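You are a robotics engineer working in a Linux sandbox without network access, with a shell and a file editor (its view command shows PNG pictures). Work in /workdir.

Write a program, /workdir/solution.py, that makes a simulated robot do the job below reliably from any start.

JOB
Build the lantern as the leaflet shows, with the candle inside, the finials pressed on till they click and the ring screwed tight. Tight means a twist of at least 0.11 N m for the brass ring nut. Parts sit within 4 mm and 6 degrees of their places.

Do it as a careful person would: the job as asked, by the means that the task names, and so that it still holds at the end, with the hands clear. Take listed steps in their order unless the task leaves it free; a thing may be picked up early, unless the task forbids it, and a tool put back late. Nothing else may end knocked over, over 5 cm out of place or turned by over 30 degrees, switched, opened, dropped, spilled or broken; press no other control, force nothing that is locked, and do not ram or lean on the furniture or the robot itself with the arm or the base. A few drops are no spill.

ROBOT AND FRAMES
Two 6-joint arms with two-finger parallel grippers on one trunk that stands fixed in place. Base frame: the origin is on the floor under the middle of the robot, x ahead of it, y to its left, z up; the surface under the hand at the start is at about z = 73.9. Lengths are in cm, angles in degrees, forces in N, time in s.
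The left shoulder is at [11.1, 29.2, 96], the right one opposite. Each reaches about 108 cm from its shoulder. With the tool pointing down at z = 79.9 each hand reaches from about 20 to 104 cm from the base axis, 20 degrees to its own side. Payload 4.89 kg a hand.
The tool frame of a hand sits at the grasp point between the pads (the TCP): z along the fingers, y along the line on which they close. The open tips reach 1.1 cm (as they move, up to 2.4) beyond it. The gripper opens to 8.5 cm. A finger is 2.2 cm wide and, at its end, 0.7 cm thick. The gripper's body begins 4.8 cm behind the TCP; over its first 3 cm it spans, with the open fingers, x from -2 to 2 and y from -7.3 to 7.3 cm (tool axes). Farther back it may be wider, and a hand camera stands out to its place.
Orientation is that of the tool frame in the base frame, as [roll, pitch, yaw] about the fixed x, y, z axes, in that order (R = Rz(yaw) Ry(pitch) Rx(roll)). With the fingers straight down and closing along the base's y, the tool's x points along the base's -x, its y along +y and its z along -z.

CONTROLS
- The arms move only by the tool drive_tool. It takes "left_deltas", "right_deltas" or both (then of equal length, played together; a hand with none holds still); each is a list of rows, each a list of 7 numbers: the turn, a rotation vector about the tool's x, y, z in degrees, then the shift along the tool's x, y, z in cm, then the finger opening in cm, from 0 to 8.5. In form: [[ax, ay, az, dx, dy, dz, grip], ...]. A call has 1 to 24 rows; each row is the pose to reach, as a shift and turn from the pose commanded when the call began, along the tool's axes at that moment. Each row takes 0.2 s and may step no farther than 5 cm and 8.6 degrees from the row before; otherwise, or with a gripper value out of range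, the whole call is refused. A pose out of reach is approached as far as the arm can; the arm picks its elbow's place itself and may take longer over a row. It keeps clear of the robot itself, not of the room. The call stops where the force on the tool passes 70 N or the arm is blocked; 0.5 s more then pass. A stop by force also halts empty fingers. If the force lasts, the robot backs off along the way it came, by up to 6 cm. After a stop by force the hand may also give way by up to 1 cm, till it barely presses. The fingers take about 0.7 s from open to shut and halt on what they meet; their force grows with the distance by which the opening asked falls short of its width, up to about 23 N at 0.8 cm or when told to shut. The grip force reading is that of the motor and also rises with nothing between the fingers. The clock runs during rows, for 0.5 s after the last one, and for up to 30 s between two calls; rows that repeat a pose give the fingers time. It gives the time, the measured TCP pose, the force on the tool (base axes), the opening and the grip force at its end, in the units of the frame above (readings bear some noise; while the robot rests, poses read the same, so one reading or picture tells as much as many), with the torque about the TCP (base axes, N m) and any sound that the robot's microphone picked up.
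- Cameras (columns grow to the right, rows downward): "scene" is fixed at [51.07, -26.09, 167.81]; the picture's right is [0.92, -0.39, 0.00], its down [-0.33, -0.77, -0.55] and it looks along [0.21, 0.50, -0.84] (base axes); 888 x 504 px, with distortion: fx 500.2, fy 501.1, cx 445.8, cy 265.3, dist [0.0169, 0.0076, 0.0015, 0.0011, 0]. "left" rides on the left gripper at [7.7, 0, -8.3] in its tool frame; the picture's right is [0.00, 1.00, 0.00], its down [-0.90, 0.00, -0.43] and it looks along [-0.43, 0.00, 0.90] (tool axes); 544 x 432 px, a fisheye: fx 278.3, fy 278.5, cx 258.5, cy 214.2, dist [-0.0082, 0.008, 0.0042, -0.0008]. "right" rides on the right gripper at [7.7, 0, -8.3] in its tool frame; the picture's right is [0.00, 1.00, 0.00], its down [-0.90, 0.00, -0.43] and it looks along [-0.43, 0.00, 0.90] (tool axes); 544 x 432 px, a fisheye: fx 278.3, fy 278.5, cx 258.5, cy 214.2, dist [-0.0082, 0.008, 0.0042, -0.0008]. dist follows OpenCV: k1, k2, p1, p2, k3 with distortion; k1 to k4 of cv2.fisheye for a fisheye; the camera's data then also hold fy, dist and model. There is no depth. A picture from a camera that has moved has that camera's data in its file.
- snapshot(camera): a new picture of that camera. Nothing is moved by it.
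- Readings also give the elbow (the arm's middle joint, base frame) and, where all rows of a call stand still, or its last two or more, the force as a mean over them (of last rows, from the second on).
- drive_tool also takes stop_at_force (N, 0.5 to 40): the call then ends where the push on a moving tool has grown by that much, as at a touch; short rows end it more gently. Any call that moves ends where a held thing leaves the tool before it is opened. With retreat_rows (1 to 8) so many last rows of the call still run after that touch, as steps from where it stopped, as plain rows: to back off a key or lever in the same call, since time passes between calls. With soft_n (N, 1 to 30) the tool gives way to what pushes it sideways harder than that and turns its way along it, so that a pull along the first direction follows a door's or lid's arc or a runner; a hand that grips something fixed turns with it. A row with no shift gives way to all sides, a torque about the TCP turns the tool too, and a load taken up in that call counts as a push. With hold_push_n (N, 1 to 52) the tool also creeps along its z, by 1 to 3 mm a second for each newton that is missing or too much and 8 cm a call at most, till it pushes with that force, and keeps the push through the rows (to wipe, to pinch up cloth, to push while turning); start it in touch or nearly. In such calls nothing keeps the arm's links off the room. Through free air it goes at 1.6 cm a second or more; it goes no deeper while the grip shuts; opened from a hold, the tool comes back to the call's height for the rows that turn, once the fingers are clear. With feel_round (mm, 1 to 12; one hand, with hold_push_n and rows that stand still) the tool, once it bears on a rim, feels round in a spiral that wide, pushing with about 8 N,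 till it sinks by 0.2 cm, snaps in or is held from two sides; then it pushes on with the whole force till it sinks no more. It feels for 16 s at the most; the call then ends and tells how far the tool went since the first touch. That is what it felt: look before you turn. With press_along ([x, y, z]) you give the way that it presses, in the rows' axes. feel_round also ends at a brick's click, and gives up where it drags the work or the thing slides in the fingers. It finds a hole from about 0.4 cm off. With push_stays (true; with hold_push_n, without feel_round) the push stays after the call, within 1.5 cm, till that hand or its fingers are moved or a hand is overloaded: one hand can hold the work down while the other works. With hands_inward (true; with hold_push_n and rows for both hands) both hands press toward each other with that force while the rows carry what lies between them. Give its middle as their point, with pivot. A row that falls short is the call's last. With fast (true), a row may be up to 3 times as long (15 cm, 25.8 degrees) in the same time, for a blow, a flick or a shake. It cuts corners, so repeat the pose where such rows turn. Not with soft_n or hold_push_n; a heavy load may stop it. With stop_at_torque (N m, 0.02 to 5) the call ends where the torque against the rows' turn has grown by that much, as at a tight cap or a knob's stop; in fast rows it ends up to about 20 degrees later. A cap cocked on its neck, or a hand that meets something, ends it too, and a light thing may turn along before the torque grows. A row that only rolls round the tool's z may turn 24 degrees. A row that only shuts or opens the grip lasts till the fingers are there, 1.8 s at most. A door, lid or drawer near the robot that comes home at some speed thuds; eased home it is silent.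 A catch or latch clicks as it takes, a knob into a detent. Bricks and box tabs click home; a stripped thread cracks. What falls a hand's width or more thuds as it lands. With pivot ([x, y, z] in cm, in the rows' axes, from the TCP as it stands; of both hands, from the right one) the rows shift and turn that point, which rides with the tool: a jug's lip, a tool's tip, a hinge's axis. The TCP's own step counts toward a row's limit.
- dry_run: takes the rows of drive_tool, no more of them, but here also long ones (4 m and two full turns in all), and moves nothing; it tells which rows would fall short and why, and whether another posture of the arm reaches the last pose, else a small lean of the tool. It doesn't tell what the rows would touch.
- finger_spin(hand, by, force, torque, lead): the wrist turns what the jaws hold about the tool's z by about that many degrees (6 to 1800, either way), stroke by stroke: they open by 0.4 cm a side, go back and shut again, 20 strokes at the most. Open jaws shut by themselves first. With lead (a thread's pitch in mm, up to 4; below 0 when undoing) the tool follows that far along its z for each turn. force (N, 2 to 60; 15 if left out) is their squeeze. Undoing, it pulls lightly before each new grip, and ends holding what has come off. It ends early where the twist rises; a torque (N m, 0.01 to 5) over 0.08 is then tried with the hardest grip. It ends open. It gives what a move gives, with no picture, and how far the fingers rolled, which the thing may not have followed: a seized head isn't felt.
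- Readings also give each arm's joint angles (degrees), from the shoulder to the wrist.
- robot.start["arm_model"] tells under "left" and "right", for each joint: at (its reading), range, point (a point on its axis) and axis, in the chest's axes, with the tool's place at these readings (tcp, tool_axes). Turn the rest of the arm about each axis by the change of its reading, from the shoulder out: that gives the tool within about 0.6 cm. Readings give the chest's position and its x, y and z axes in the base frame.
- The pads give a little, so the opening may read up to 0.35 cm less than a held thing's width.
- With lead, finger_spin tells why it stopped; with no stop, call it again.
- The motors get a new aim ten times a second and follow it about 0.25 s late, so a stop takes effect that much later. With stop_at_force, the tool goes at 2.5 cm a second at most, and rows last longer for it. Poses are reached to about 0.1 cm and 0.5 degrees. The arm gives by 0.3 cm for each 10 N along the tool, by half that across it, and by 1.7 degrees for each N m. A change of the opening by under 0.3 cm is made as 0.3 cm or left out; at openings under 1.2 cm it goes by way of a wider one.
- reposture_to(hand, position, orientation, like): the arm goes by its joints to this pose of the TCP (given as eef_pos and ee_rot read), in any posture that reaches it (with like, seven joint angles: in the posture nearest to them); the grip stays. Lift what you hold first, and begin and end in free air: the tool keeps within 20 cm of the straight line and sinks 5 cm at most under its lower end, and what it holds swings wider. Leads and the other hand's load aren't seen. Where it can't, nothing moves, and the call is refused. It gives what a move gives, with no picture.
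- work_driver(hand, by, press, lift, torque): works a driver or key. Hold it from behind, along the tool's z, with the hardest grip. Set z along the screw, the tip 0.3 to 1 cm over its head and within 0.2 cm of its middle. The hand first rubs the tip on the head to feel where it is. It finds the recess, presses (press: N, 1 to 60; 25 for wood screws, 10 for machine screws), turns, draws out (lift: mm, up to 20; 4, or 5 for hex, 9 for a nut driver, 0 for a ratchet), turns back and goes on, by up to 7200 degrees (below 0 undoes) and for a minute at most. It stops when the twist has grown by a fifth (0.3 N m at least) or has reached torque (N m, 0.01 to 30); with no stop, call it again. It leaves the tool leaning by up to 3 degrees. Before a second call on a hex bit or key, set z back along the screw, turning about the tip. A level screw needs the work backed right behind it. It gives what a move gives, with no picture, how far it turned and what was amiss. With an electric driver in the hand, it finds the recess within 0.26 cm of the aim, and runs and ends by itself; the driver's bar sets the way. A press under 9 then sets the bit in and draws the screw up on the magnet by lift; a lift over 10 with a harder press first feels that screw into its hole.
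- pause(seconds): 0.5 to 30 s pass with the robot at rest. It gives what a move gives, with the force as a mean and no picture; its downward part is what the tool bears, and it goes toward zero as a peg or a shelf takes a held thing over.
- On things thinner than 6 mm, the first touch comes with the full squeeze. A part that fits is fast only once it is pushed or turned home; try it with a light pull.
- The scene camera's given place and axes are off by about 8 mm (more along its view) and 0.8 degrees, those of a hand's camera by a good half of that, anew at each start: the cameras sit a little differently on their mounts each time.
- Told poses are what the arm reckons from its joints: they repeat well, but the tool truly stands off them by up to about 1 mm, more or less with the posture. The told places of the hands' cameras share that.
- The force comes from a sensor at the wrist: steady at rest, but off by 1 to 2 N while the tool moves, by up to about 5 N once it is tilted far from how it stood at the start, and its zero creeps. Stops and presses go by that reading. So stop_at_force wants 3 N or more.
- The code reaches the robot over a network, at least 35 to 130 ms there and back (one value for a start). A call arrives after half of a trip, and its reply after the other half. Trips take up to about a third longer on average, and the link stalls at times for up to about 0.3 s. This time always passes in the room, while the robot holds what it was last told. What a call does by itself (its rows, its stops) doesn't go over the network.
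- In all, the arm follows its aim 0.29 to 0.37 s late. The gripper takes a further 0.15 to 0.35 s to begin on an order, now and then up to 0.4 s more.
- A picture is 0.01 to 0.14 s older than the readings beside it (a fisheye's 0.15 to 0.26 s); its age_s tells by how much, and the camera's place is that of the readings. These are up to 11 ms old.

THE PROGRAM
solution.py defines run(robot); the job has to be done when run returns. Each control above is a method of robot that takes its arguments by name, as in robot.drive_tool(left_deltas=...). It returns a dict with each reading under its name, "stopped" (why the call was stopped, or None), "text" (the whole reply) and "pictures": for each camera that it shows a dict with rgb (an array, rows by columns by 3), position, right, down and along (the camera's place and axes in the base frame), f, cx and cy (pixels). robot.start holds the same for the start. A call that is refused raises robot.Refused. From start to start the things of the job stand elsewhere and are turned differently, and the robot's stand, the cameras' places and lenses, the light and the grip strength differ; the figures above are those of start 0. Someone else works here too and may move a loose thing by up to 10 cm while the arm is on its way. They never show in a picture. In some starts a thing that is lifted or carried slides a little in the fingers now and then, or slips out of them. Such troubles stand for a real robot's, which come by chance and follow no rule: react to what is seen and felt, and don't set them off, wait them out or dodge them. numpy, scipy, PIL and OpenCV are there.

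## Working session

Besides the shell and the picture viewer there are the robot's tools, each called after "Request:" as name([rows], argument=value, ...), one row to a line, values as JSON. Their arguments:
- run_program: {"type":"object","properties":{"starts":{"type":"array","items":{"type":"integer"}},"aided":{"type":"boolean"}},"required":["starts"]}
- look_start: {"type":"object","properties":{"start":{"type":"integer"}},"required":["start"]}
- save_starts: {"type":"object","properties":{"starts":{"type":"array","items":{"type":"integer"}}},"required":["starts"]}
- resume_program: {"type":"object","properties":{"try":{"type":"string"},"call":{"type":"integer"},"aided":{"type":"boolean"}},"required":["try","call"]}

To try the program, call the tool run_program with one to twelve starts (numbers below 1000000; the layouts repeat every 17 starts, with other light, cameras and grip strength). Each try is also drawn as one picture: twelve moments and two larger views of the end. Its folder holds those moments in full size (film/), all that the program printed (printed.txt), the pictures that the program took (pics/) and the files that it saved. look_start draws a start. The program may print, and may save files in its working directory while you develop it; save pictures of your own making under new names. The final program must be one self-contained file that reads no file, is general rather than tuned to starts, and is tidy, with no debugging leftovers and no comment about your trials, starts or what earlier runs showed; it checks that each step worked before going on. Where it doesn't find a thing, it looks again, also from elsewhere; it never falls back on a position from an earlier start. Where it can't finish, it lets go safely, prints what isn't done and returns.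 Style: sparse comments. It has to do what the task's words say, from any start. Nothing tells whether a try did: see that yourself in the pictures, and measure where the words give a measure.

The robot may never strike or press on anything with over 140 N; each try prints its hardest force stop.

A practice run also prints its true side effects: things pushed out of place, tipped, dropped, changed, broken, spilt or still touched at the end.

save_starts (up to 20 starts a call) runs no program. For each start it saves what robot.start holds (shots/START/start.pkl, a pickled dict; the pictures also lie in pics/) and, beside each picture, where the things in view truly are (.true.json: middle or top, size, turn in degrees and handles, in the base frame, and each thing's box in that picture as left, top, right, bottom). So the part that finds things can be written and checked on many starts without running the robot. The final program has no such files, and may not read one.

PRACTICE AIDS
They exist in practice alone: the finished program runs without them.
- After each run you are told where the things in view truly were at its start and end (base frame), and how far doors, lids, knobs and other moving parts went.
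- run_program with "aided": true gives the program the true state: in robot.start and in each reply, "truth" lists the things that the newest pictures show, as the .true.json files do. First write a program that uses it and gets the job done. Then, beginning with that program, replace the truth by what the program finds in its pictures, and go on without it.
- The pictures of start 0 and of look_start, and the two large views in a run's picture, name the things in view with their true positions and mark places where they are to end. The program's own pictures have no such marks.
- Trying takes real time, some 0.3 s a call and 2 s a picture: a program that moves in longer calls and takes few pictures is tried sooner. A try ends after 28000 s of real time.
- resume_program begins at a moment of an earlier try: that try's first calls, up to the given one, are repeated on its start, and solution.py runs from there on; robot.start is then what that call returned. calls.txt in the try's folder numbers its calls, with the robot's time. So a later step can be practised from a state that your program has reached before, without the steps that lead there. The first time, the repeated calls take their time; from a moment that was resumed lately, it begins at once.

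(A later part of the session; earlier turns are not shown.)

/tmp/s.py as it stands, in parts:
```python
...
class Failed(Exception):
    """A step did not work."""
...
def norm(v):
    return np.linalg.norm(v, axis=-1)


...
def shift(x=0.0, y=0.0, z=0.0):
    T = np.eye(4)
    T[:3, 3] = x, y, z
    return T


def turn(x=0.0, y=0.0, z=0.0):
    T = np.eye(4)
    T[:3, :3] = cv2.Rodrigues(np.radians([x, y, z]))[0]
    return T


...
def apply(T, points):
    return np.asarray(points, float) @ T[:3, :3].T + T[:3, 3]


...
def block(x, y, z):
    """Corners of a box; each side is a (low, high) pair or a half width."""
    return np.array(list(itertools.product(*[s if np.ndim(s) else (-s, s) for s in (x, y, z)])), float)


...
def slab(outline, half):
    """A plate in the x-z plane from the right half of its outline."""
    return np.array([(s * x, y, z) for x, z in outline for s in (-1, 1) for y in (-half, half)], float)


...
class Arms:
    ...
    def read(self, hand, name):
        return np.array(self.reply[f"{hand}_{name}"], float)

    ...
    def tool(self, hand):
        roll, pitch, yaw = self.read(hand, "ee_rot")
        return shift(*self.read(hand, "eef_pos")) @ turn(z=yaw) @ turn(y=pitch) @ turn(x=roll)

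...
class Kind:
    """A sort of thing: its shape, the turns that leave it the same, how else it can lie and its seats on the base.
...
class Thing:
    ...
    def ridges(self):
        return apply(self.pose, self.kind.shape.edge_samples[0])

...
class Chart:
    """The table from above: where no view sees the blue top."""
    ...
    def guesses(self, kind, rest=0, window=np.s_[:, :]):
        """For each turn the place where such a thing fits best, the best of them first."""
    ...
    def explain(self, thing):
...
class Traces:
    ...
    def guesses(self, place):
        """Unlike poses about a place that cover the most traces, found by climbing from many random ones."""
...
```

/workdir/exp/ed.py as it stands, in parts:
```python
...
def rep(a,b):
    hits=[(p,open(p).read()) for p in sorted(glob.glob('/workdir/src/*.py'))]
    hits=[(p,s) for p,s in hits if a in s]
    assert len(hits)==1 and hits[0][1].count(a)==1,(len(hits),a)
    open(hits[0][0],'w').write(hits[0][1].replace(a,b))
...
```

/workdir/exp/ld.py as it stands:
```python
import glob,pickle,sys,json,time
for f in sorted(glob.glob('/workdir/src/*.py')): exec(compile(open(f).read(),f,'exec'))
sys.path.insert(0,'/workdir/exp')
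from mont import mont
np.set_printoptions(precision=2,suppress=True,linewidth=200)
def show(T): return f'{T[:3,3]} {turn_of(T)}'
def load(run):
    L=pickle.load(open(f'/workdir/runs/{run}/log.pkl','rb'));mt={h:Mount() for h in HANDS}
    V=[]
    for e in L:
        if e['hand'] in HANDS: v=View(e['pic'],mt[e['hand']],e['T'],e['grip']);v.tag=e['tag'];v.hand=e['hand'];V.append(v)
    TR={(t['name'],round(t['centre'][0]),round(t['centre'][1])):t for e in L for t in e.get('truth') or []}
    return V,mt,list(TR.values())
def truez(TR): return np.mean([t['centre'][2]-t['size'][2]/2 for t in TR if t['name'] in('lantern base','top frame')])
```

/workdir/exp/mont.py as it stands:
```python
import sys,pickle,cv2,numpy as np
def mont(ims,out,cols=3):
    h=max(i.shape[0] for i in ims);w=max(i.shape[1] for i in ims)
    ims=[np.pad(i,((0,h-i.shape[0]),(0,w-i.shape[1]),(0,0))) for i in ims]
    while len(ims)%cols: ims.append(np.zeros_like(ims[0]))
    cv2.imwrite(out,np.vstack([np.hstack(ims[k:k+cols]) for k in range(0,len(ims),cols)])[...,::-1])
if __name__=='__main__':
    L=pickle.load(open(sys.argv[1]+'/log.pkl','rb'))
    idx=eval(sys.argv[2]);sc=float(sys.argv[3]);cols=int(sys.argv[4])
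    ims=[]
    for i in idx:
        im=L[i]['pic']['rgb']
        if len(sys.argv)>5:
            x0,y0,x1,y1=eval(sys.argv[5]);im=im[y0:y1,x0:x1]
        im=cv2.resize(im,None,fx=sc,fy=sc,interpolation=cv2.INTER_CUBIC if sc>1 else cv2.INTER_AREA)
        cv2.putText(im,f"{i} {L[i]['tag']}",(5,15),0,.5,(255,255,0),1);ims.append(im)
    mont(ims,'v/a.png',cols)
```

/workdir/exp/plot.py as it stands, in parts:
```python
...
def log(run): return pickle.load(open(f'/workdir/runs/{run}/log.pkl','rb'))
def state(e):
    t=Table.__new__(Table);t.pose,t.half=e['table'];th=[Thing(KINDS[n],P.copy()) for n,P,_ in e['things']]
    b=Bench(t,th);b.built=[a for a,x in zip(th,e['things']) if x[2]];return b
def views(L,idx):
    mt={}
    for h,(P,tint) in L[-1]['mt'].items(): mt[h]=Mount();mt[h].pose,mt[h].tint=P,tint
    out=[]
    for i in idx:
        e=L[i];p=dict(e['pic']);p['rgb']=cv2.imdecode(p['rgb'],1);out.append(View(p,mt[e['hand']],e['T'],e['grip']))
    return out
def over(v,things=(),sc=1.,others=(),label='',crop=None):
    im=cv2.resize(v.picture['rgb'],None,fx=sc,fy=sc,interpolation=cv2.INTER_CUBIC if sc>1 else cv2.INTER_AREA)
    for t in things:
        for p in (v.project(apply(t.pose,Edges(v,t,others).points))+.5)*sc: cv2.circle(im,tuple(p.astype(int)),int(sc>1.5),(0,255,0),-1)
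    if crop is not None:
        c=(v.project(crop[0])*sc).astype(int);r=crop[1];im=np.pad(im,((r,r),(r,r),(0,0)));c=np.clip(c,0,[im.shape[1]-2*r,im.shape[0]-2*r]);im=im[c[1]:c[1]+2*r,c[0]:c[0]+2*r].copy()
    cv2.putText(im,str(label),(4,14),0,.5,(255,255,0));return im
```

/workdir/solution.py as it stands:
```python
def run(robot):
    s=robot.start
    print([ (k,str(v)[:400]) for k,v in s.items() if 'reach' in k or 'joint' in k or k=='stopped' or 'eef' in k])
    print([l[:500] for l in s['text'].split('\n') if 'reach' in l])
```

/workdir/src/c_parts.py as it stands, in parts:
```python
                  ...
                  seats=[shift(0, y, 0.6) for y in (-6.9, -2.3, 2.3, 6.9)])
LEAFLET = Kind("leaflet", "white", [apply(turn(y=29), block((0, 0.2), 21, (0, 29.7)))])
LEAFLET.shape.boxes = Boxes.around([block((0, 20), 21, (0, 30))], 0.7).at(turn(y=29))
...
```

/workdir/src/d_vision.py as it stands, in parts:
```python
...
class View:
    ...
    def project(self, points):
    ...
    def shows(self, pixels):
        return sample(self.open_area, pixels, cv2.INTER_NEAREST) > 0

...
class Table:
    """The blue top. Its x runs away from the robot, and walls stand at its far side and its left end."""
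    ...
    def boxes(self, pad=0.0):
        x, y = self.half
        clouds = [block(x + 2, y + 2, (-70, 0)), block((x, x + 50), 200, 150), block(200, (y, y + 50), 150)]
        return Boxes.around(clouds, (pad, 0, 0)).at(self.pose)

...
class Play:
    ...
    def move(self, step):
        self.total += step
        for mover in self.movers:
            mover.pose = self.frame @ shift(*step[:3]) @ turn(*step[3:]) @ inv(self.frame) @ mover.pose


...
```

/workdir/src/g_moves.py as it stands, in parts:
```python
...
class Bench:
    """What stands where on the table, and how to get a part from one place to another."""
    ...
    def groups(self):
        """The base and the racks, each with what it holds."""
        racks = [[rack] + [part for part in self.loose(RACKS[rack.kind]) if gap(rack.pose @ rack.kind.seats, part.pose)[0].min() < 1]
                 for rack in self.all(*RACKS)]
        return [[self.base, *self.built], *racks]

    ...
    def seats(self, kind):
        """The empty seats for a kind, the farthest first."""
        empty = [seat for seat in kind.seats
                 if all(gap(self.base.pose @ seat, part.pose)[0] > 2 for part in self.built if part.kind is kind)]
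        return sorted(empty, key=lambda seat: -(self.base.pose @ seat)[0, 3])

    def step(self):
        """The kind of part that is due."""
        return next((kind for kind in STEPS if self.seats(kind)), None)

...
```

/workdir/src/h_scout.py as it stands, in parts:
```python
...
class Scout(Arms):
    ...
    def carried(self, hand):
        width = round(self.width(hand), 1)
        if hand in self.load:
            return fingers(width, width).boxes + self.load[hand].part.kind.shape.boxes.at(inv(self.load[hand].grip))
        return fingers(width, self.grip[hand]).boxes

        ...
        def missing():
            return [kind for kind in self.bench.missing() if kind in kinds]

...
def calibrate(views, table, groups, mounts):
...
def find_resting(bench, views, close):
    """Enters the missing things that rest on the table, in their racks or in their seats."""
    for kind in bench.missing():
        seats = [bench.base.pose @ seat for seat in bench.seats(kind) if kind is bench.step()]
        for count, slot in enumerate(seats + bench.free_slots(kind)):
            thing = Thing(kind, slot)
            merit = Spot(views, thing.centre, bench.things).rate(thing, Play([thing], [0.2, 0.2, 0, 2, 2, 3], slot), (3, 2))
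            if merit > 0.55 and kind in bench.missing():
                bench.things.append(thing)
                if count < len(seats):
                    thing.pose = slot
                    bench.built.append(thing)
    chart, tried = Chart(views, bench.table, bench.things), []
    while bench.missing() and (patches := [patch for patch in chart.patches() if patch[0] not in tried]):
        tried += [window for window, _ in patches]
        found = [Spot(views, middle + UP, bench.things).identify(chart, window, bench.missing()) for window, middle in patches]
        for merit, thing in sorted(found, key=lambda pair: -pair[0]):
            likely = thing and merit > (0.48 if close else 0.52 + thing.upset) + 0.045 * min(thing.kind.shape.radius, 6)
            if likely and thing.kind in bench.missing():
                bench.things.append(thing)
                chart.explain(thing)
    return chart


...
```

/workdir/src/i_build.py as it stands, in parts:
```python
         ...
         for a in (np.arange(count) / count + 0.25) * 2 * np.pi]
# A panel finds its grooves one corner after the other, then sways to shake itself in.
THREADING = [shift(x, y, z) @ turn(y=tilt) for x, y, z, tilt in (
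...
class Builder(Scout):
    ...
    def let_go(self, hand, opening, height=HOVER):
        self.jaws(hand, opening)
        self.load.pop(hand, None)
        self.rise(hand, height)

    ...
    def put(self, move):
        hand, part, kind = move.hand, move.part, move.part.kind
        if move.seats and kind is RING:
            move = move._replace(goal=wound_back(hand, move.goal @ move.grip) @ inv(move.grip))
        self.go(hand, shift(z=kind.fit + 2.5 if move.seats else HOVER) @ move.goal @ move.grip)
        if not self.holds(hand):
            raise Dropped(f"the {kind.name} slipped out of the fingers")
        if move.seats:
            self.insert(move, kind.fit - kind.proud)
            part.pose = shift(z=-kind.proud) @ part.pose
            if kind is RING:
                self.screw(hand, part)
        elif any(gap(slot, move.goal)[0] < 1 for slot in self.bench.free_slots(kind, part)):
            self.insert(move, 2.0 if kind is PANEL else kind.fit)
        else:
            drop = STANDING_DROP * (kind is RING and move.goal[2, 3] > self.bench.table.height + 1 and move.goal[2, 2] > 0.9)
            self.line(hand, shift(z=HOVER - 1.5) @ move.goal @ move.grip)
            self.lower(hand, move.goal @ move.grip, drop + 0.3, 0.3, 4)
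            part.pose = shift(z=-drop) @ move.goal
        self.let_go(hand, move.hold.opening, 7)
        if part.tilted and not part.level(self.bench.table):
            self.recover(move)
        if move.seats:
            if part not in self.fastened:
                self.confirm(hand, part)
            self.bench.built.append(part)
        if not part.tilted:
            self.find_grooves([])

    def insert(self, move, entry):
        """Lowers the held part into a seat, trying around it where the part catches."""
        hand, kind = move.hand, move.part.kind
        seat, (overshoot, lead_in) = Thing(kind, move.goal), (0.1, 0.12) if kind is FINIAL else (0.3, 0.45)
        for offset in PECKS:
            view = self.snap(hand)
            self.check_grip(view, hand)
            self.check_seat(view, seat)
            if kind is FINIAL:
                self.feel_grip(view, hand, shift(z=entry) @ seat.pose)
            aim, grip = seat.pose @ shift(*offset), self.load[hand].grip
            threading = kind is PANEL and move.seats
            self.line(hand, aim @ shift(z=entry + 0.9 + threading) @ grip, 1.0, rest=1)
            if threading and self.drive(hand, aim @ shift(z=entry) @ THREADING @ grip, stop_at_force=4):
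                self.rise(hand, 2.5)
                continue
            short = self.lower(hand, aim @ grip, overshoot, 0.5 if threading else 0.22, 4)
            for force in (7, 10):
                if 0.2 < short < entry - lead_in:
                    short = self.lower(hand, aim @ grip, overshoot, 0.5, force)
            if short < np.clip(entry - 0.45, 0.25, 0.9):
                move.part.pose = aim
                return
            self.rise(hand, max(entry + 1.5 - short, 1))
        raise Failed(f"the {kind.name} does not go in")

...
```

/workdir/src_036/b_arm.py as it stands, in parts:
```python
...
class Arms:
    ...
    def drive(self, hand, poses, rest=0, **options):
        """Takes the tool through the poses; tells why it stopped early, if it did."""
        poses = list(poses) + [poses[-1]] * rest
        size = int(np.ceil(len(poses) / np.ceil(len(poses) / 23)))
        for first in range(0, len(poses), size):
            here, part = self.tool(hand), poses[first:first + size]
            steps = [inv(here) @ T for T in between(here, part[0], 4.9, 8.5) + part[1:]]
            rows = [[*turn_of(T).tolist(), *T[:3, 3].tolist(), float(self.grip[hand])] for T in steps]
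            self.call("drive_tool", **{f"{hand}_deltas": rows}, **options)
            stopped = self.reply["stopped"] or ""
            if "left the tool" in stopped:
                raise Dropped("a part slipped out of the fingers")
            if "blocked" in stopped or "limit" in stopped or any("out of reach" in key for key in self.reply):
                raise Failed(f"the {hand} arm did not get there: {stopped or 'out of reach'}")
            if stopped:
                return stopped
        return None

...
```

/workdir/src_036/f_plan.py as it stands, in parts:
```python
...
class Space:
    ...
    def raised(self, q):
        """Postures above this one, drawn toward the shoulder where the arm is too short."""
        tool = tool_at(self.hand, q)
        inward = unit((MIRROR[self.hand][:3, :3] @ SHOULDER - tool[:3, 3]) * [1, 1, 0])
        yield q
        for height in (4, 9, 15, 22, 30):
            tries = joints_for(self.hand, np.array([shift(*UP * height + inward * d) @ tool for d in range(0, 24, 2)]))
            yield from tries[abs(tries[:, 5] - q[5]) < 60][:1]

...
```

```bash
cd /workdir && cat src/d_vision.py; cat exp/mk.sh; cat exp/drop.py
```

```text
# ---------------------------------------------------------------- seeing

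TABLE_HEIGHT = 74.0


class Mount:
    """How a camera truly sits against its told place, and the table's tint in it."""

    def __init__(self):
        self.pose, self.tint = np.eye(4), None


class View:
    def __init__(self, picture, mount, tool=None, opening=WIDE_OPEN):
        self.picture, self.mount, self.tool, self.opening = picture, mount, tool, opening
        u, _, vt = np.linalg.svd(np.c_[picture["right"], picture["down"], picture["along"]])
        self.told = shift(*picture["position"])
        self.told[:3, :3] = u @ vt
        light = cv2.GaussianBlur((picture["rgb"] / np.float32(255)) ** 2.2, (0, 0), 0.6)
        red, blue = light[..., 0], light[..., 2]
        bluish = (blue > 1.13 * red) & (blue > 0.05)
        if mount.tint is None and bluish.mean() > 0.03:
            mount.tint = np.median(light[bluish] / blue[bluish, None], axis=0)
        self.balanced = light / (np.float32([0.6, 0.75, 1]) if mount.tint is None else mount.tint)
        bare = abs(np.log((self.balanced[..., 0] + 0.003) / (blue + 0.002))) < 0.4
        self.bare = ndimage.binary_dilation(ndimage.binary_opening(bare)).astype(np.uint8)

    @property
    def pose(self):
        return self.told @ self.mount.pose

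    @property
    def eye(self):
        return self.pose[:3, 3]

    def project(self, points):
        picture, local = self.picture, apply(inv(self.pose), points)
        k, flat, depth = picture.get("dist", np.zeros(5)), local[..., :2], local[..., 2:]
        if picture.get("model") == "fisheye":
            t = np.arctan2(norm(flat)[..., None], depth)
            s = np.minimum(t * t, 3.0)
            flat = unit(flat) * t * (1 + s * (k[0] + s * (k[1] + s * (k[2] + s * k[3]))))
        else:
            flat = flat / np.maximum(depth, 0.1)
            s = np.minimum(norm(flat)[..., None] ** 2, 3.0)
            skew = np.array([k[3], k[2]])
            flat = flat * (1 + s * (k[0] + s * (k[1] + s * k[4])) + 2 * (flat @ skew)[..., None]) + s * skew
        return flat * [picture["f"], picture.get("fy", picture["f"])] + [picture["cx"], picture["cy"]]

    def open_area(self):
        """Pixels that show neither the picture's rim nor the robot."""
        area = np.zeros(self.bare.shape, np.uint8)
        area[5:-5, 5:-5] = 1
        if self.tool is not None:
            rows, columns = np.indices(area.shape)
            area[np.hypot(columns - self.picture["cx"], rows - self.picture["cy"]) > 1.1 * self.picture["f"]] = 0
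            for solid in fingers(*[round(self.opening, 1)] * 2).solids:
                self.mark(area, apply(self.tool, solid.corners), 0)
        return area

    def mark(self, area, corners, value):
        hull = cv2.convexHull(self.project((corners[:, None] + corners) / 2).reshape(-1, 2).astype(np.int32))
        cv2.fillConvexPoly(area, hull, value)
        cv2.polylines(area, [hull], True, value, 8)

    def shows(self, pixels):
        return sample(self.open_area, pixels, cv2.INTER_NEAREST) > 0

    def on_table(self, pixels):
        return sample(self.bare, pixels, cv2.INTER_NEAREST) > 0

    def coloured(self, colour):
        """Pixels that may show a thing of this colour."""
        light = cv2.GaussianBlur(self.balanced, (0, 0), 1) + 0.002
        red, yellow = np.log(light[..., 0] / light[..., 1]), np.log(light[..., 1] / light[..., 2])
        if colour == "dark":
            return np.uint8(red > np.maximum(yellow + 0.04, 0.4))
        return np.uint8((yellow > np.maximum(red, 0.62 * HUES[colour][1])) | (self.picture["rgb"][..., 0] > 245))

    def foremost(self, things):
        """For each pixel of a hand's camera, the number of the thing that it should show, and how far off that is."""
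        picture, (high, wide) = self.picture, self.bare.shape
        lens = np.array([[picture["f"], 0, picture["cx"]], [0, picture["fy"], picture["cy"]], [0, 0, 1]])
        pixels = np.dstack(np.meshgrid(np.arange(0.5, wide, 2), np.arange(0.5, high, 2)))
        flat = cv2.fisheye.undistortPoints(pixels.reshape(-1, 1, 2), lens, np.array(picture["dist"], float))[:, 0]
        ends = apply(self.pose, 150 * unit(np.c_[flat, np.ones(len(flat))]))
        depths = 150 * np.float32([thing.entry(self.eye, ends).reshape(pixels.shape[:2]) for thing in things])
        return [image.repeat(2, 0).repeat(2, 1) for image in (np.where(depths.min(0) < 150, depths.argmin(0), -1), depths.min(0))]

    def silhouette(self, things):
        mask = np.zeros_like(self.bare)
        for thing in things:
            mask |= paint(mask.shape, thing.kind, lambda corners: self.project(apply(thing.pose, corners)))
        return mask


def paint(size, kind, project):
    mask, through = np.zeros(size, np.uint8), kind.shape.cuts if kind in (FRAME, PANEL) else []
    for piece in kind.shape.solids + through:
        hull = cv2.convexHull((project(piece.corners) * 16).astype(np.int32))
        cv2.fillConvexPoly(mask, hull, int(piece not in through), shift=4)
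    return mask


def sample(image, pixels, how=cv2.INTER_LINEAR):
    flat = pixels.reshape(-1, 2).astype(np.float32)
    rows = np.pad(flat, ((0, 256 - len(flat) % 256), (0, 0))).reshape(-1, 256, 2)
    values = cv2.remap(image, rows, None, how, borderMode=cv2.BORDER_REPLICATE).reshape(-1, *image.shape[2:])
    return values[:len(flat)].reshape(pixels.shape[:-1] + image.shape[2:])


class Table:
    """The blue top. Its x runs away from the robot, and walls stand at its far side and its left end."""

    def __init__(self, views, height):
        cells = np.dstack([*np.mgrid[10:170:0.5, -150:150:0.5], np.full((320, 600), height)])
        votes = 0
        for view in views:
            pixels = view.project(cells)
            plain = (angle(view.eye - cells, UP) < 68) & (sample(view.balanced, pixels)[..., 0] > 0.015)
            votes = votes + view.shows(pixels) * plain * np.where(view.on_table(pixels), 3, -1)
        labels, count = ndimage.label(ndimage.binary_closing(ndimage.binary_opening(votes > 0, iterations=3),
                                                             iterations=5))
        if not count:
            raise Failed("the table is not in sight")
        top = ndimage.binary_fill_holes(labels == 1 + np.bincount(labels.ravel())[1:].argmax())
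        rim = cells[top & ~ndimage.binary_erosion(top)]

        def straightness(yaw):
            x, y, _ = apply(turn(z=-yaw), rim).T
            return sum((np.bincount((v - v.min()).astype(int)) ** 2).sum() for v in (x, y))

        way = turn(z=max(np.arange(-45, 45, 0.25), key=straightness))
        way = max(way @ QUARTERS, key=lambda T: np.ptp(rim @ T[:3, 1]) + rim.mean(0) @ T[:3, 0])
        low, high = np.percentile(apply(inv(way), rim), (3, 97), axis=0)
        self.pose, self.half = way @ shift(*(low + high) / 2), (high - low)[:2] / 2

    @property
    def height(self):
        return self.pose[2, 3]

    def boxes(self, pad=0.0):
        x, y = self.half
        clouds = [block(x + 2, y + 2, (-70, 0)), block((x, x + 50), 200, 150), block(200, (y, y + 50), 150)]
        return Boxes.around(clouds, (pad, 0, 0)).at(self.pose)

    def grid(self, step):
        x, y = self.half
        return np.array([self.pose @ shift(a, b) for a in np.arange(-x, x, step) for b in np.arange(-y, y, step)])

    def inset(self, points):
        """How far points lie inside the table's edges."""
        return (self.half - abs(apply(inv(self.pose), points)[..., :2])).min(-1)


class Edges:
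    """The edges of a thing that should show in a view, and where the picture has them."""

    def __init__(self, view, thing, others=(), silhouette=None):
        self.view, self.thing, self.silhouette = view, thing, silhouette
        points, steps = thing.kind.shape.outline(apply(inv(thing.pose), view.eye))
        world = apply(thing.pose, points)
        use = np.flatnonzero(view.shows(view.project(world)))
        for other in others:
            if other is not thing:
                use = use[~other.hides(view.eye, world[use])]
        self.points, self.steps = points[use], steps[use]

    def search(self, reach):
        view, pose = self.view, self.thing.pose
        self.world = apply(pose, self.points)
        self.pixels = view.project(self.world)
        along = (view.project(apply(pose, self.points + self.steps / 100)) - self.pixels) * 100
        self.across, self.length = unit(along)[:, ::-1] * [1, -1], np.minimum(norm(along) / 3, 1)
        offsets = np.arange(-reach - 1, reach + 1.1, 0.5)
        probes = self.pixels[:, None] + self.across[:, None] * offsets[:, None]
        profile = np.maximum(sample(view.balanced, probes, cv2.INTER_CUBIC), 0)
        change = profile[:, 2:] - profile[:, :-2]
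        slope = norm(change * [0.6, 0.8, 1]) * 116 / (profile.mean((1, 2))[:, None] + 0.003) ** 0.545
        if self.silhouette is not None:
            outer = sample(self.silhouette, self.pixels + 3 * self.across, cv2.INTER_NEAREST) == 0
            bare = ndimage.gaussian_filter1d(view.on_table(probes) * 100.0, 2)
            slope = (bare[:, 2:] - bare[:, :-2]) * outer[:, None]
        elif self.thing.kind in ROUND:
            # Shading and shadows mislead on round things; their hue against the table does not.
            glare = np.maximum(profile @ [0.25, 0, -0.25], 0).max(1)[:, None, None]
            hue = ndimage.gaussian_filter1d(np.log(profile + glare + 0.003) @ [-0.5, -0.5, 1], 1)
            backed = view.on_table(self.pixels + self.across * (reach + 2))
            slope[backed] = 190 * (hue[:, 2:] - hue[:, :-2])[backed] - 6
        middle = slope[:, 1:-1]
        peaks = (middle >= slope[:, 2:]) & (middle > slope[:, :-2]) & (middle > 6)
        merit = np.sqrt(peaks * abs(middle)) * np.exp(-(offsets[2:-2] / reach) ** 2)
        best = merit.argmax(1)
        before, peak, after = (slope[np.arange(len(best)), best + k] for k in range(3))
        self.miss = offsets[best + 2] + np.clip(0.25 * (before - after) / np.minimum(before - 2 * peak + after, -1e-6), -1, 1)
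        self.weight = self.length * peaks.any(1) * np.minimum(peak / 25, 1) ** 2
        return self

    def keep_moving(self, ways):
        """Keeps the edges that tell of a shift along one of these ways."""
        telling = abs(self.search(2).rates(np.eye(4))[:, :3] @ ways.T).max(1) > 2
        self.points, self.steps = self.points[telling], self.steps[telling]

    def rates(self, frame):
        """Pixels across the edges for each cm and degree that the thing moves in a frame."""
        probes = self.view.project(self.world[:, None] + np.eye(3) / 1000) - self.pixels[:, None]
        slope = (probes * self.across[:, None]).sum(-1) * 1000
        return np.c_[slope @ frame[:3, :3], np.radians(np.cross(self.world - frame[:3, 3], slope)) @ frame[:3, :3]]


class Play:
    """Things, or a camera's mount, that may shift and turn together in a frame, by about these cm and degrees."""

    def __init__(self, movers, spread, frame=None):
        self.movers, self.spread, self.total = movers, np.array(spread) + 1e-4, np.zeros(6)
        self.frame = shift(*movers[0].centre) if frame is None else frame

    def rates(self, edges):
        if edges.view.mount in self.movers:
            return -edges.rates(edges.view.pose)
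        return edges.rates(self.frame) if edges.thing in self.movers else np.zeros((len(edges.points), 6))

    def move(self, step):
        self.total += step
        for mover in self.movers:
            mover.pose = self.frame @ shift(*step[:3]) @ turn(*step[3:]) @ inv(self.frame) @ mover.pose


def sliding(*things):
    return Play(things, [1, 1, 0, 0, 0, 0 if things[0].kind.twins is ALL_ROUND and things[0].pose[2, 2] > 0.99 else 20])


def fit(views, things, plays, others=(), reaches=(5, 3, 2, 2), rough=False):
    """Moves what has play till the things' edges lie on those in the pictures; gives how well each thing's do.

    A rough fit goes by the outlines against the table alone."""
    prior = np.hstack([play.spread for play in plays]) ** -2.0
    for count, reach in enumerate(reaches):
        if count % 2 == 0:
            masks = [view.silhouette({*things, *others}) if rough else None for view in views]
            found = [Edges(view, thing, others, mask) for view, mask in zip(views, masks) for thing in things]
        found = [edges.search(reach) for edges in found if len(edges.points) > 5]
        if not found:
            break
        rates = np.vstack([np.hstack([play.rates(edges) for play in plays]) for edges in found])
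        miss, weight = np.hstack([e.miss for e in found]), np.hstack([e.weight for e in found])
        total, step = np.hstack([play.total for play in plays]), np.zeros(len(prior))
        for scale in reach * np.array([0.6, 0.45, 0.35, 0.3, 0.25, 0.25]):
            trusted = rates.T * (weight / (1 + ((miss - rates @ step) / scale) ** 2) ** 2)
            step = np.linalg.solve(trusted @ rates + np.diag(prior), trusted @ miss - prior * total)
        for play, part in zip(plays, step.reshape(-1, 6)):
            play.move(part)
    return [support([edges for edges in found if edges.thing is thing]) for thing in things]


def support(found):
    """The share of the expected edges that is there."""
    found = [edges.search(2) for edges in found if len(edges.points) > 5]
    return sum(e.length @ ((e.weight > 0) & (abs(e.miss) < 1.2)) for e in found) / (sum(e.length.sum() for e in found) + 1)
cd /workdir; (cat src/*.py; echo; echo "AID=${1:-0}"; cat exp/dev.py $2) > solution.py; python -c "import solution"
import zlib
_S={}
_call=Arms.call
def _dcall(s,control,**k):
    if 'rng' not in _S:
        r=_S['rng']=np.random.default_rng(zlib.crc32(s.robot.start['pictures']['scene']['rgb'].tobytes())+SEED)
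        _S['todo']=[(n,int(r.integers(4 if n in('post','panel','finial') else 1))) for n,p in DROPS if r.random()<p]
    if control=='drive_tool' and s.load and any(f.name=='go' for f in traceback.extract_stack()):
        (h,m),=s.load.items();n=m.part.kind.name;key=n,sum(t.kind is m.part.kind for t in s.bench.built)
        if (m.seats or n=='base') and key in _S['todo']:
            _S['todo'].remove(key);rows=k[h+'_deltas'];i=int(_S['rng'].integers(max(len(rows)-4,1)));rows=rows[:i+3]
            for row in rows[i:]: row[6]=min(s.width(h)+2,8.5)
            _call(s,control,**{h+'_deltas':rows});print('  FORCED',n,s.tool(h)[:3,3].round(),'c',s.robot.n+1)
            _call(s,control,**{h+'_deltas':[[0]*7]*2})
            raise Dropped('forced drop')
    return _call(s,control,**k)
Arms.call=_dcall
SEED=0
DROPS=[('base',.25),('candle',.15),('post',.7),('panel',.7),('top frame',1),('top frame',.6),('finial',.15),('roof',1),('roof',1),('ring nut',.15)]
```

```bash
cd /workdir && cp -r src src_038 && cat exp/ed.py && cat exp/t39.py && python - <<'E'
exec(open('/workdir/exp/ed.py').read())
rep('''            if "blocked" in stopped or "limit" in stopped or any("out of reach" in key for key in self.reply):
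                raise Failed(f"the {hand} arm did not get there: {stopped or 'out of reach'}")
            if stopped:
                return stopped
''','''            if "blocked" in stopped or "limit" in stopped:
                raise Failed(f"the {hand} arm did not get there: {stopped}")
            if stopped:
                return stopped
            distance, swing = gap(self.tool(hand), part[-1])
            if any("out of reach" in key for key in self.reply) and (distance > 1 or swing > 4):
                raise Failed(f"the {hand} arm fell short")
''')
rep('''        self.let_go(hand, move.hold.opening, 7)
''','''        self.let_go(hand, move.hold.opening, max(7, part.ridges[:, 2].max() + 3.5 - self.tool(hand)[2, 3]))
''')
rep('for height in (4, 9, 15, 22, 30):','for height in (3, 6, 10, 14, 19, 24, 30):')
rep('''.kind.shape.boxes.at(inv(self.load[hand].grip))''','''.kind.shape.boxes.at(inv(self.load[hand].grip), 0.6)''')
rep('''for seat in bench.seats(kind) if kind is bench.step()]''','''for seat in bench.seats(kind) if kind is bench.step() is not RING]''')
rep('''        for offset in PECKS:
''','''        for offset in PECKS_ACROSS if kind is PANEL and not move.seats else PECKS:
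''')
rep('''# A panel finds its grooves''','''PECKS_ACROSS = [(0, side * y) for y in np.arange(0, 1, 0.15) for side in (1, -1)]
# A panel finds its grooves''')
E
timeout 550 python exp/t39.py post 120 2>&1 | tail -30
```

```text
import glob
def rep(a,b):
    hits=[(p,open(p).read()) for p in sorted(glob.glob('/workdir/src/*.py'))]
    hits=[(p,s) for p,s in hits if a in s]
    assert len(hits)==1 and hits[0][1].count(a)==1,(len(hits),a)
    open(hits[0][0],'w').write(hits[0][1].replace(a,b))
def span(a,z,b):
    """replace from a up to (not including) z"""
    hits=[(p,open(p).read()) for p in sorted(glob.glob('/workdir/src/*.py'))]
    hits=[(p,s) for p,s in hits if a in s]
    assert len(hits)==1 and hits[0][1].count(a)==1,(len(hits),a)
    p,s=hits[0];i=s.index(a);j=s.index(z,i+len(a)) if z else len(s)
    open(p,'w').write(s[:i]+b+s[j:])
exec(open('/workdir/exp/plot.py').read())
S=[s for s in pickle.load(open('exp/held.pkl','rb')) if s[2][0]['things'][s[3]][0]==sys.argv[1] and abs(s[2][0]['grip']-{'panel':.6,'post':2.2}[sys.argv[1]])<.2];R=[]
for run,i,L,k,g,origin in S:
    v,=views(L,[0]);s=Builder.__new__(Builder);s.bench=b=state(L[0]);h=L[0]['hand'];p=b.things[k];s.tool=lambda h:v.tool
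    s.load={h:Move(0,p,h,HOLDS[p.kind][0],g)};s.origin=origin;s.grasp=origin@g
    try: s.check_grip(v,h)
    except Failed: pass
    D=shift(z=-1.8)@inv(v.tool)@p.pose@g@shift(z=1.8);R.append((run,i,v,p,D))
z=np.array([r[4][2,3] for r in R]);print(len(z),np.sort(z).round(1))
w=int(sys.argv[2]);order=list(np.argsort(-abs(z))[:1500//w])+list(np.random.default_rng(0).permutation(len(z))[:1500//w*2]);ims=[]
for n in order:
    run,i,v,p,D=R[n];c=int(v.project(apply(v.tool,[0,0,0.]))[0]*1.5);im=over(v,[p],1.5)[170:510,c-w//2:c+w//2].copy()
    for y,t in enumerate((f'{D[2,3]:.1f}',run[1:3]+'.'+run[9:],str(i))): cv2.putText(im,t,(0,12+12*y),0,.4,(255,255,0))
    ims.append(im)
mont(ims,'v/a.png',1500//w)
133 [-0.5 -0.2 -0.2 -0.2 -0.2 -0.2 -0.1 -0.1 -0.1 -0.1 -0.1 -0.1 -0.1 -0.1 -0.1 -0.1 -0.1 -0.1 -0.1 -0.1 -0.1 -0.1 -0.1 -0.1 -0.1 -0.1 -0.1 -0.1 -0.1 -0.1 -0.1 -0.1 -0.1 -0.1 -0.1 -0.1 -0.1 -0.1 -0.1
 -0.1 -0.1 -0.1 -0.1 -0.1 -0.  -0.  -0.  -0.  -0.  -0.  -0.  -0.  -0.  -0.  -0.  -0.  -0.  -0.  -0.  -0.  -0.  -0.  -0.  -0.  -0.  -0.  -0.  -0.  -0.  -0.  -0.  -0.   0.   0.   0.   0.   0.   0.
  0.   0.   0.   0.   0.   0.   0.   0.   0.   0.   0.   0.   0.   0.   0.   0.   0.   0.   0.   0.   0.   0.   0.   0.   0.1  0.1  0.1  0.1  0.1  0.1  0.1  0.1  0.1  0.1  0.1  0.1  0.1  0.2  0.2
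  0.2  0.2  0.3  0.3  0.3  0.3  0.3  0.3  0.4  0.4  1.3  1.4  1.4  1.8  1.9  2.4]
```

View /workdir/v/a.png

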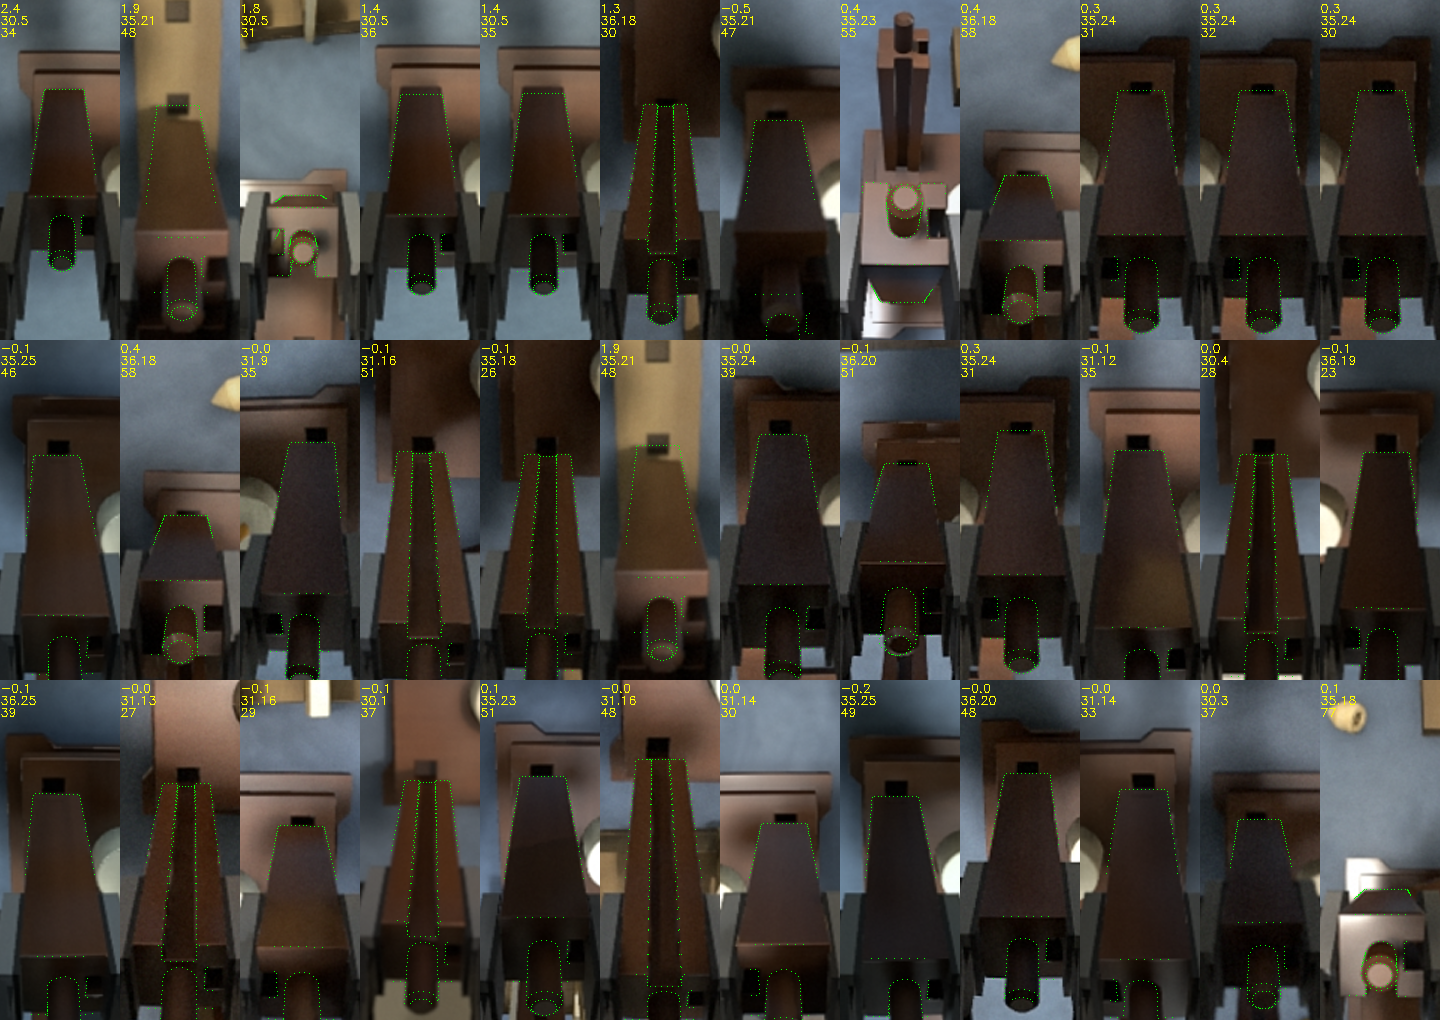

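```bash
cd /workdir && cat exp/plot.py && ls -d */036* 2>/dev/null | head; cat > exp/t40.py <<'E'
exec(open('/workdir/exp/plot.py').read())
TENT=Kind('tent','white',[apply(shift(x=14.4),slab([(14.4,0),(0.1,26)],21))])
ims=[]
for run in ('036_start18','036_start19','036_start20','036_start21','036_start22','036_start23'):
    L=log(run);b=state(L[25]);lf=b.all(LEAFLET)[0];t=Thing(TENT,lf.pose)
    idx=[i for i in range(len(L)) if L[i].get('hand') in HANDS]
    V=views(L,idx)
    def sc(v):
        e=apply(inv(lf.pose),v.eye);p=apply(lf.pose,[[24,21*np.sign(e[1]),8]])
        return v.shows(v.project(p))[0]*abs(e[1])/norm(e)
    v=max(V,key=sc);ims.append(over(v,[t],0.9))
mont(ims,'v/a.png',3)
E
python exp/t40.py
```

```text
exec(open('/workdir/exp/ld.py').read())
KINDS={k.name:k for k in (BASE,LEAFLET,*RACKS,*STEPS)}
def world(s):
    F=pickle.load(open('/workdir/exp/found.pkl','rb'))[s]
    t=Table.__new__(Table);t.pose,t.half=F['table']
    return t,[Thing(KINDS[n],P) for n,P in F['things']]
def draw(t,things,label='',S=3.2,extra=()):
    im=np.full((int(105*S),int(200*S),3),255,np.uint8)
    px=lambda p:np.c_[(90-p[:,1])*S,(135-p[:,0])*S]
    cv2.fillConvexPoly(im,cv2.convexHull(px(apply(t.pose,block(*t.half,0))).astype(np.int32)),(190,210,240))
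    col=dict(dark=(90,40,20),pale=(220,170,60),white=(255,255,255),brass=(255,0,0),oak=(150,120,80))
    for a in sorted(things,key=lambda a:a.centre[2]):
        im[paint(im.shape[:2],a.kind,lambda c:px(apply(a.pose,c)))>0]=col[a.kind.colour]
    for a in extra: cv2.polylines(im,[cv2.convexHull(px(apply(a.pose,a.kind.shape.corners)).astype(np.int32))],True,(0,160,0),1)
    for y in(-42,42): cv2.circle(im,tuple(px(np.array([[6,y]]))[0].astype(int)),int(87*S),(0,0,0),1)
    cv2.putText(im,str(label),(5,15),0,.5,(0,0,0));return im
if __name__=='__main__' and sys.argv[0].endswith('plot.py'):
    mont([draw(*world(s),s) for s in pickle.load(open('exp/found.pkl','rb'))],'v/a.png',4)
def log(run): return pickle.load(open(f'/workdir/runs/{run}/log.pkl','rb'))
def state(e):
    t=Table.__new__(Table);t.pose,t.half=e['table'];th=[Thing(KINDS[n],P.copy()) for n,P,_ in e['things']]
    b=Bench(t,th);b.built=[a for a,x in zip(th,e['things']) if x[2]];return b
def views(L,idx):
    mt={}
    for h,(P,tint) in L[-1]['mt'].items(): mt[h]=Mount();mt[h].pose,mt[h].tint=P,tint
    out=[]
    for i in idx:
        e=L[i];p=dict(e['pic']);p['rgb']=cv2.imdecode(p['rgb'],1);out.append(View(p,mt[e['hand']],e['T'],e['grip']))
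    return out
def over(v,things=(),sc=1.,others=(),label='',crop=None):
    im=cv2.resize(v.picture['rgb'],None,fx=sc,fy=sc,interpolation=cv2.INTER_CUBIC if sc>1 else cv2.INTER_AREA)
    for t in things:
        for p in (v.project(apply(t.pose,Edges(v,t,others).points))+.5)*sc: cv2.circle(im,tuple(p.astype(int)),int(sc>1.5),(0,255,0),-1)
    if crop is not None:
        c=(v.project(crop[0])*sc).astype(int);r=crop[1];im=np.pad(im,((r,r),(r,r),(0,0)));c=np.clip(c,0,[im.shape[1]-2*r,im.shape[0]-2*r]);im=im[c[1]:c[1]+2*r,c[0]:c[0]+2*r].copy()
    cv2.putText(im,str(label),(4,14),0,.5,(255,255,0));return im
runs/036_start18
runs/036_start19
runs/036_start20
runs/036_start21
runs/036_start22
runs/036_start23
runs/036_start24
runs/036_start25
```

View /workdir/v/a.png

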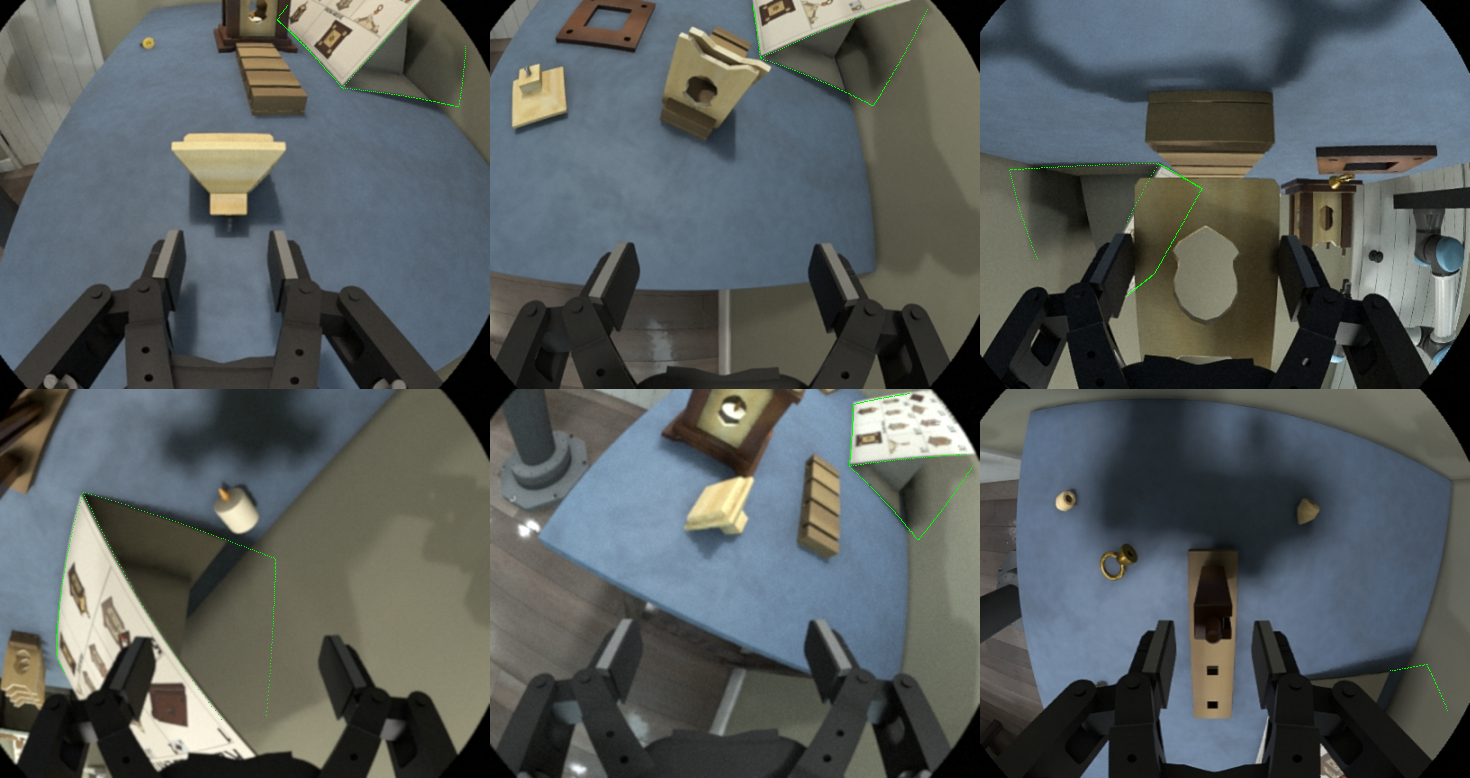

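```bash
cd /workdir && python - <<'E'
exec(open('/workdir/exp/ed.py').read())
rep('''LEAFLET = Kind("leaflet", "white", [apply(turn(y=29), block((0, 0.2), 21, (0, 29.7)))])''',
'''LEAFLET = Kind("leaflet", "white", [np.vstack([block((0, 21), 21, 0), block((14.4, 14.6), 21, (26, 26))])])''')
E
cat exp/ld.py; cat > exp/t41.py <<'E'
exec(open('/workdir/exp/plot.py').read())
import glob
from multiprocessing import Pool
def one(run):
    L=log(run);n=next(i for i,e in enumerate(L) if e['things']);b=state(L[n]);lf=b.all(LEAFLET)[0]
    V=views(L,range(min(n,16)));table=Table(V,TABLE_HEIGHT);chart=Chart(V,table);groups=[]
    for kind in (LEAFLET, BASE, *RACKS, FRAME):
        for thing in chart.guesses(kind)[:1]:
            chart.explain(thing)
            groups.append([thing] + [Thing(RACKS[kind], thing.pose @ slot) for slot in kind.seats if kind in RACKS])
    th=calibrate(V,table,groups,list({v.mount for v in V}))
    nb=Bench(Table(V,table.height),th);find_resting(nb,V,False)
    return run,np.round(gap(th[0].pose,lf.pose),2),round(table.height-b.table.height,2),[k.name for k in nb.missing()]
runs=[r.split('/')[1] for r in sorted(glob.glob('runs/03[01]_start*/log.pkl'))]
with Pool(4) as p:
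    for r in p.imap(one,runs): print(*r,flush=True)
E
nproc; timeout 570 python exp/t41.py
```

```text
import glob,pickle,sys,json,time
for f in sorted(glob.glob('/workdir/src/*.py')): exec(compile(open(f).read(),f,'exec'))
sys.path.insert(0,'/workdir/exp')
from mont import mont
np.set_printoptions(precision=2,suppress=True,linewidth=200)
def show(T): return f'{T[:3,3]} {turn_of(T)}'
def load(run):
    L=pickle.load(open(f'/workdir/runs/{run}/log.pkl','rb'));mt={h:Mount() for h in HANDS}
    V=[]
    for e in L:
        if e['hand'] in HANDS: v=View(e['pic'],mt[e['hand']],e['T'],e['grip']);v.tag=e['tag'];v.hand=e['hand'];V.append(v)
    TR={(t['name'],round(t['centre'][0]),round(t['centre'][1])):t for e in L for t in e.get('truth') or []}
    return V,mt,list(TR.values())
def truez(TR): return np.mean([t['centre'][2]-t['size'][2]/2 for t in TR if t['name'] in('lantern base','top frame')])
2
030_start1 [0.17 0.08] 0.0 ['finial']
030_start2 [0.19 0.1 ] -0.0 []
030_start3 [0.15 0.18] -0.0 ['finial']
030_start4 [0.28 1.13] 0.0 []
030_start5 [0.13 0.07] -0.0 []
030_start7 [0.34 0.29] 0.0 []
031_start10 [0.11 0.01] -0.0 []
031_start11 [0.11 0.03] 0.0 []
031_start12 [0.1 0. ] 0.0 []
031_start13 [0.13 0.02] -0.0 ['finial']
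031_start14 [0.1  0.03] -0.0 []
031_start15 [0.16 0.06] 0.0 []
031_start16 [0.18 0.06] 0.01 ['finial']
031_start17 [0.39 0.92] 0.0 ['finial']
031_start8 [0.2  0.51] 0.0 []
031_start9 [0.12 0.15] -0.0 ['finial']
```

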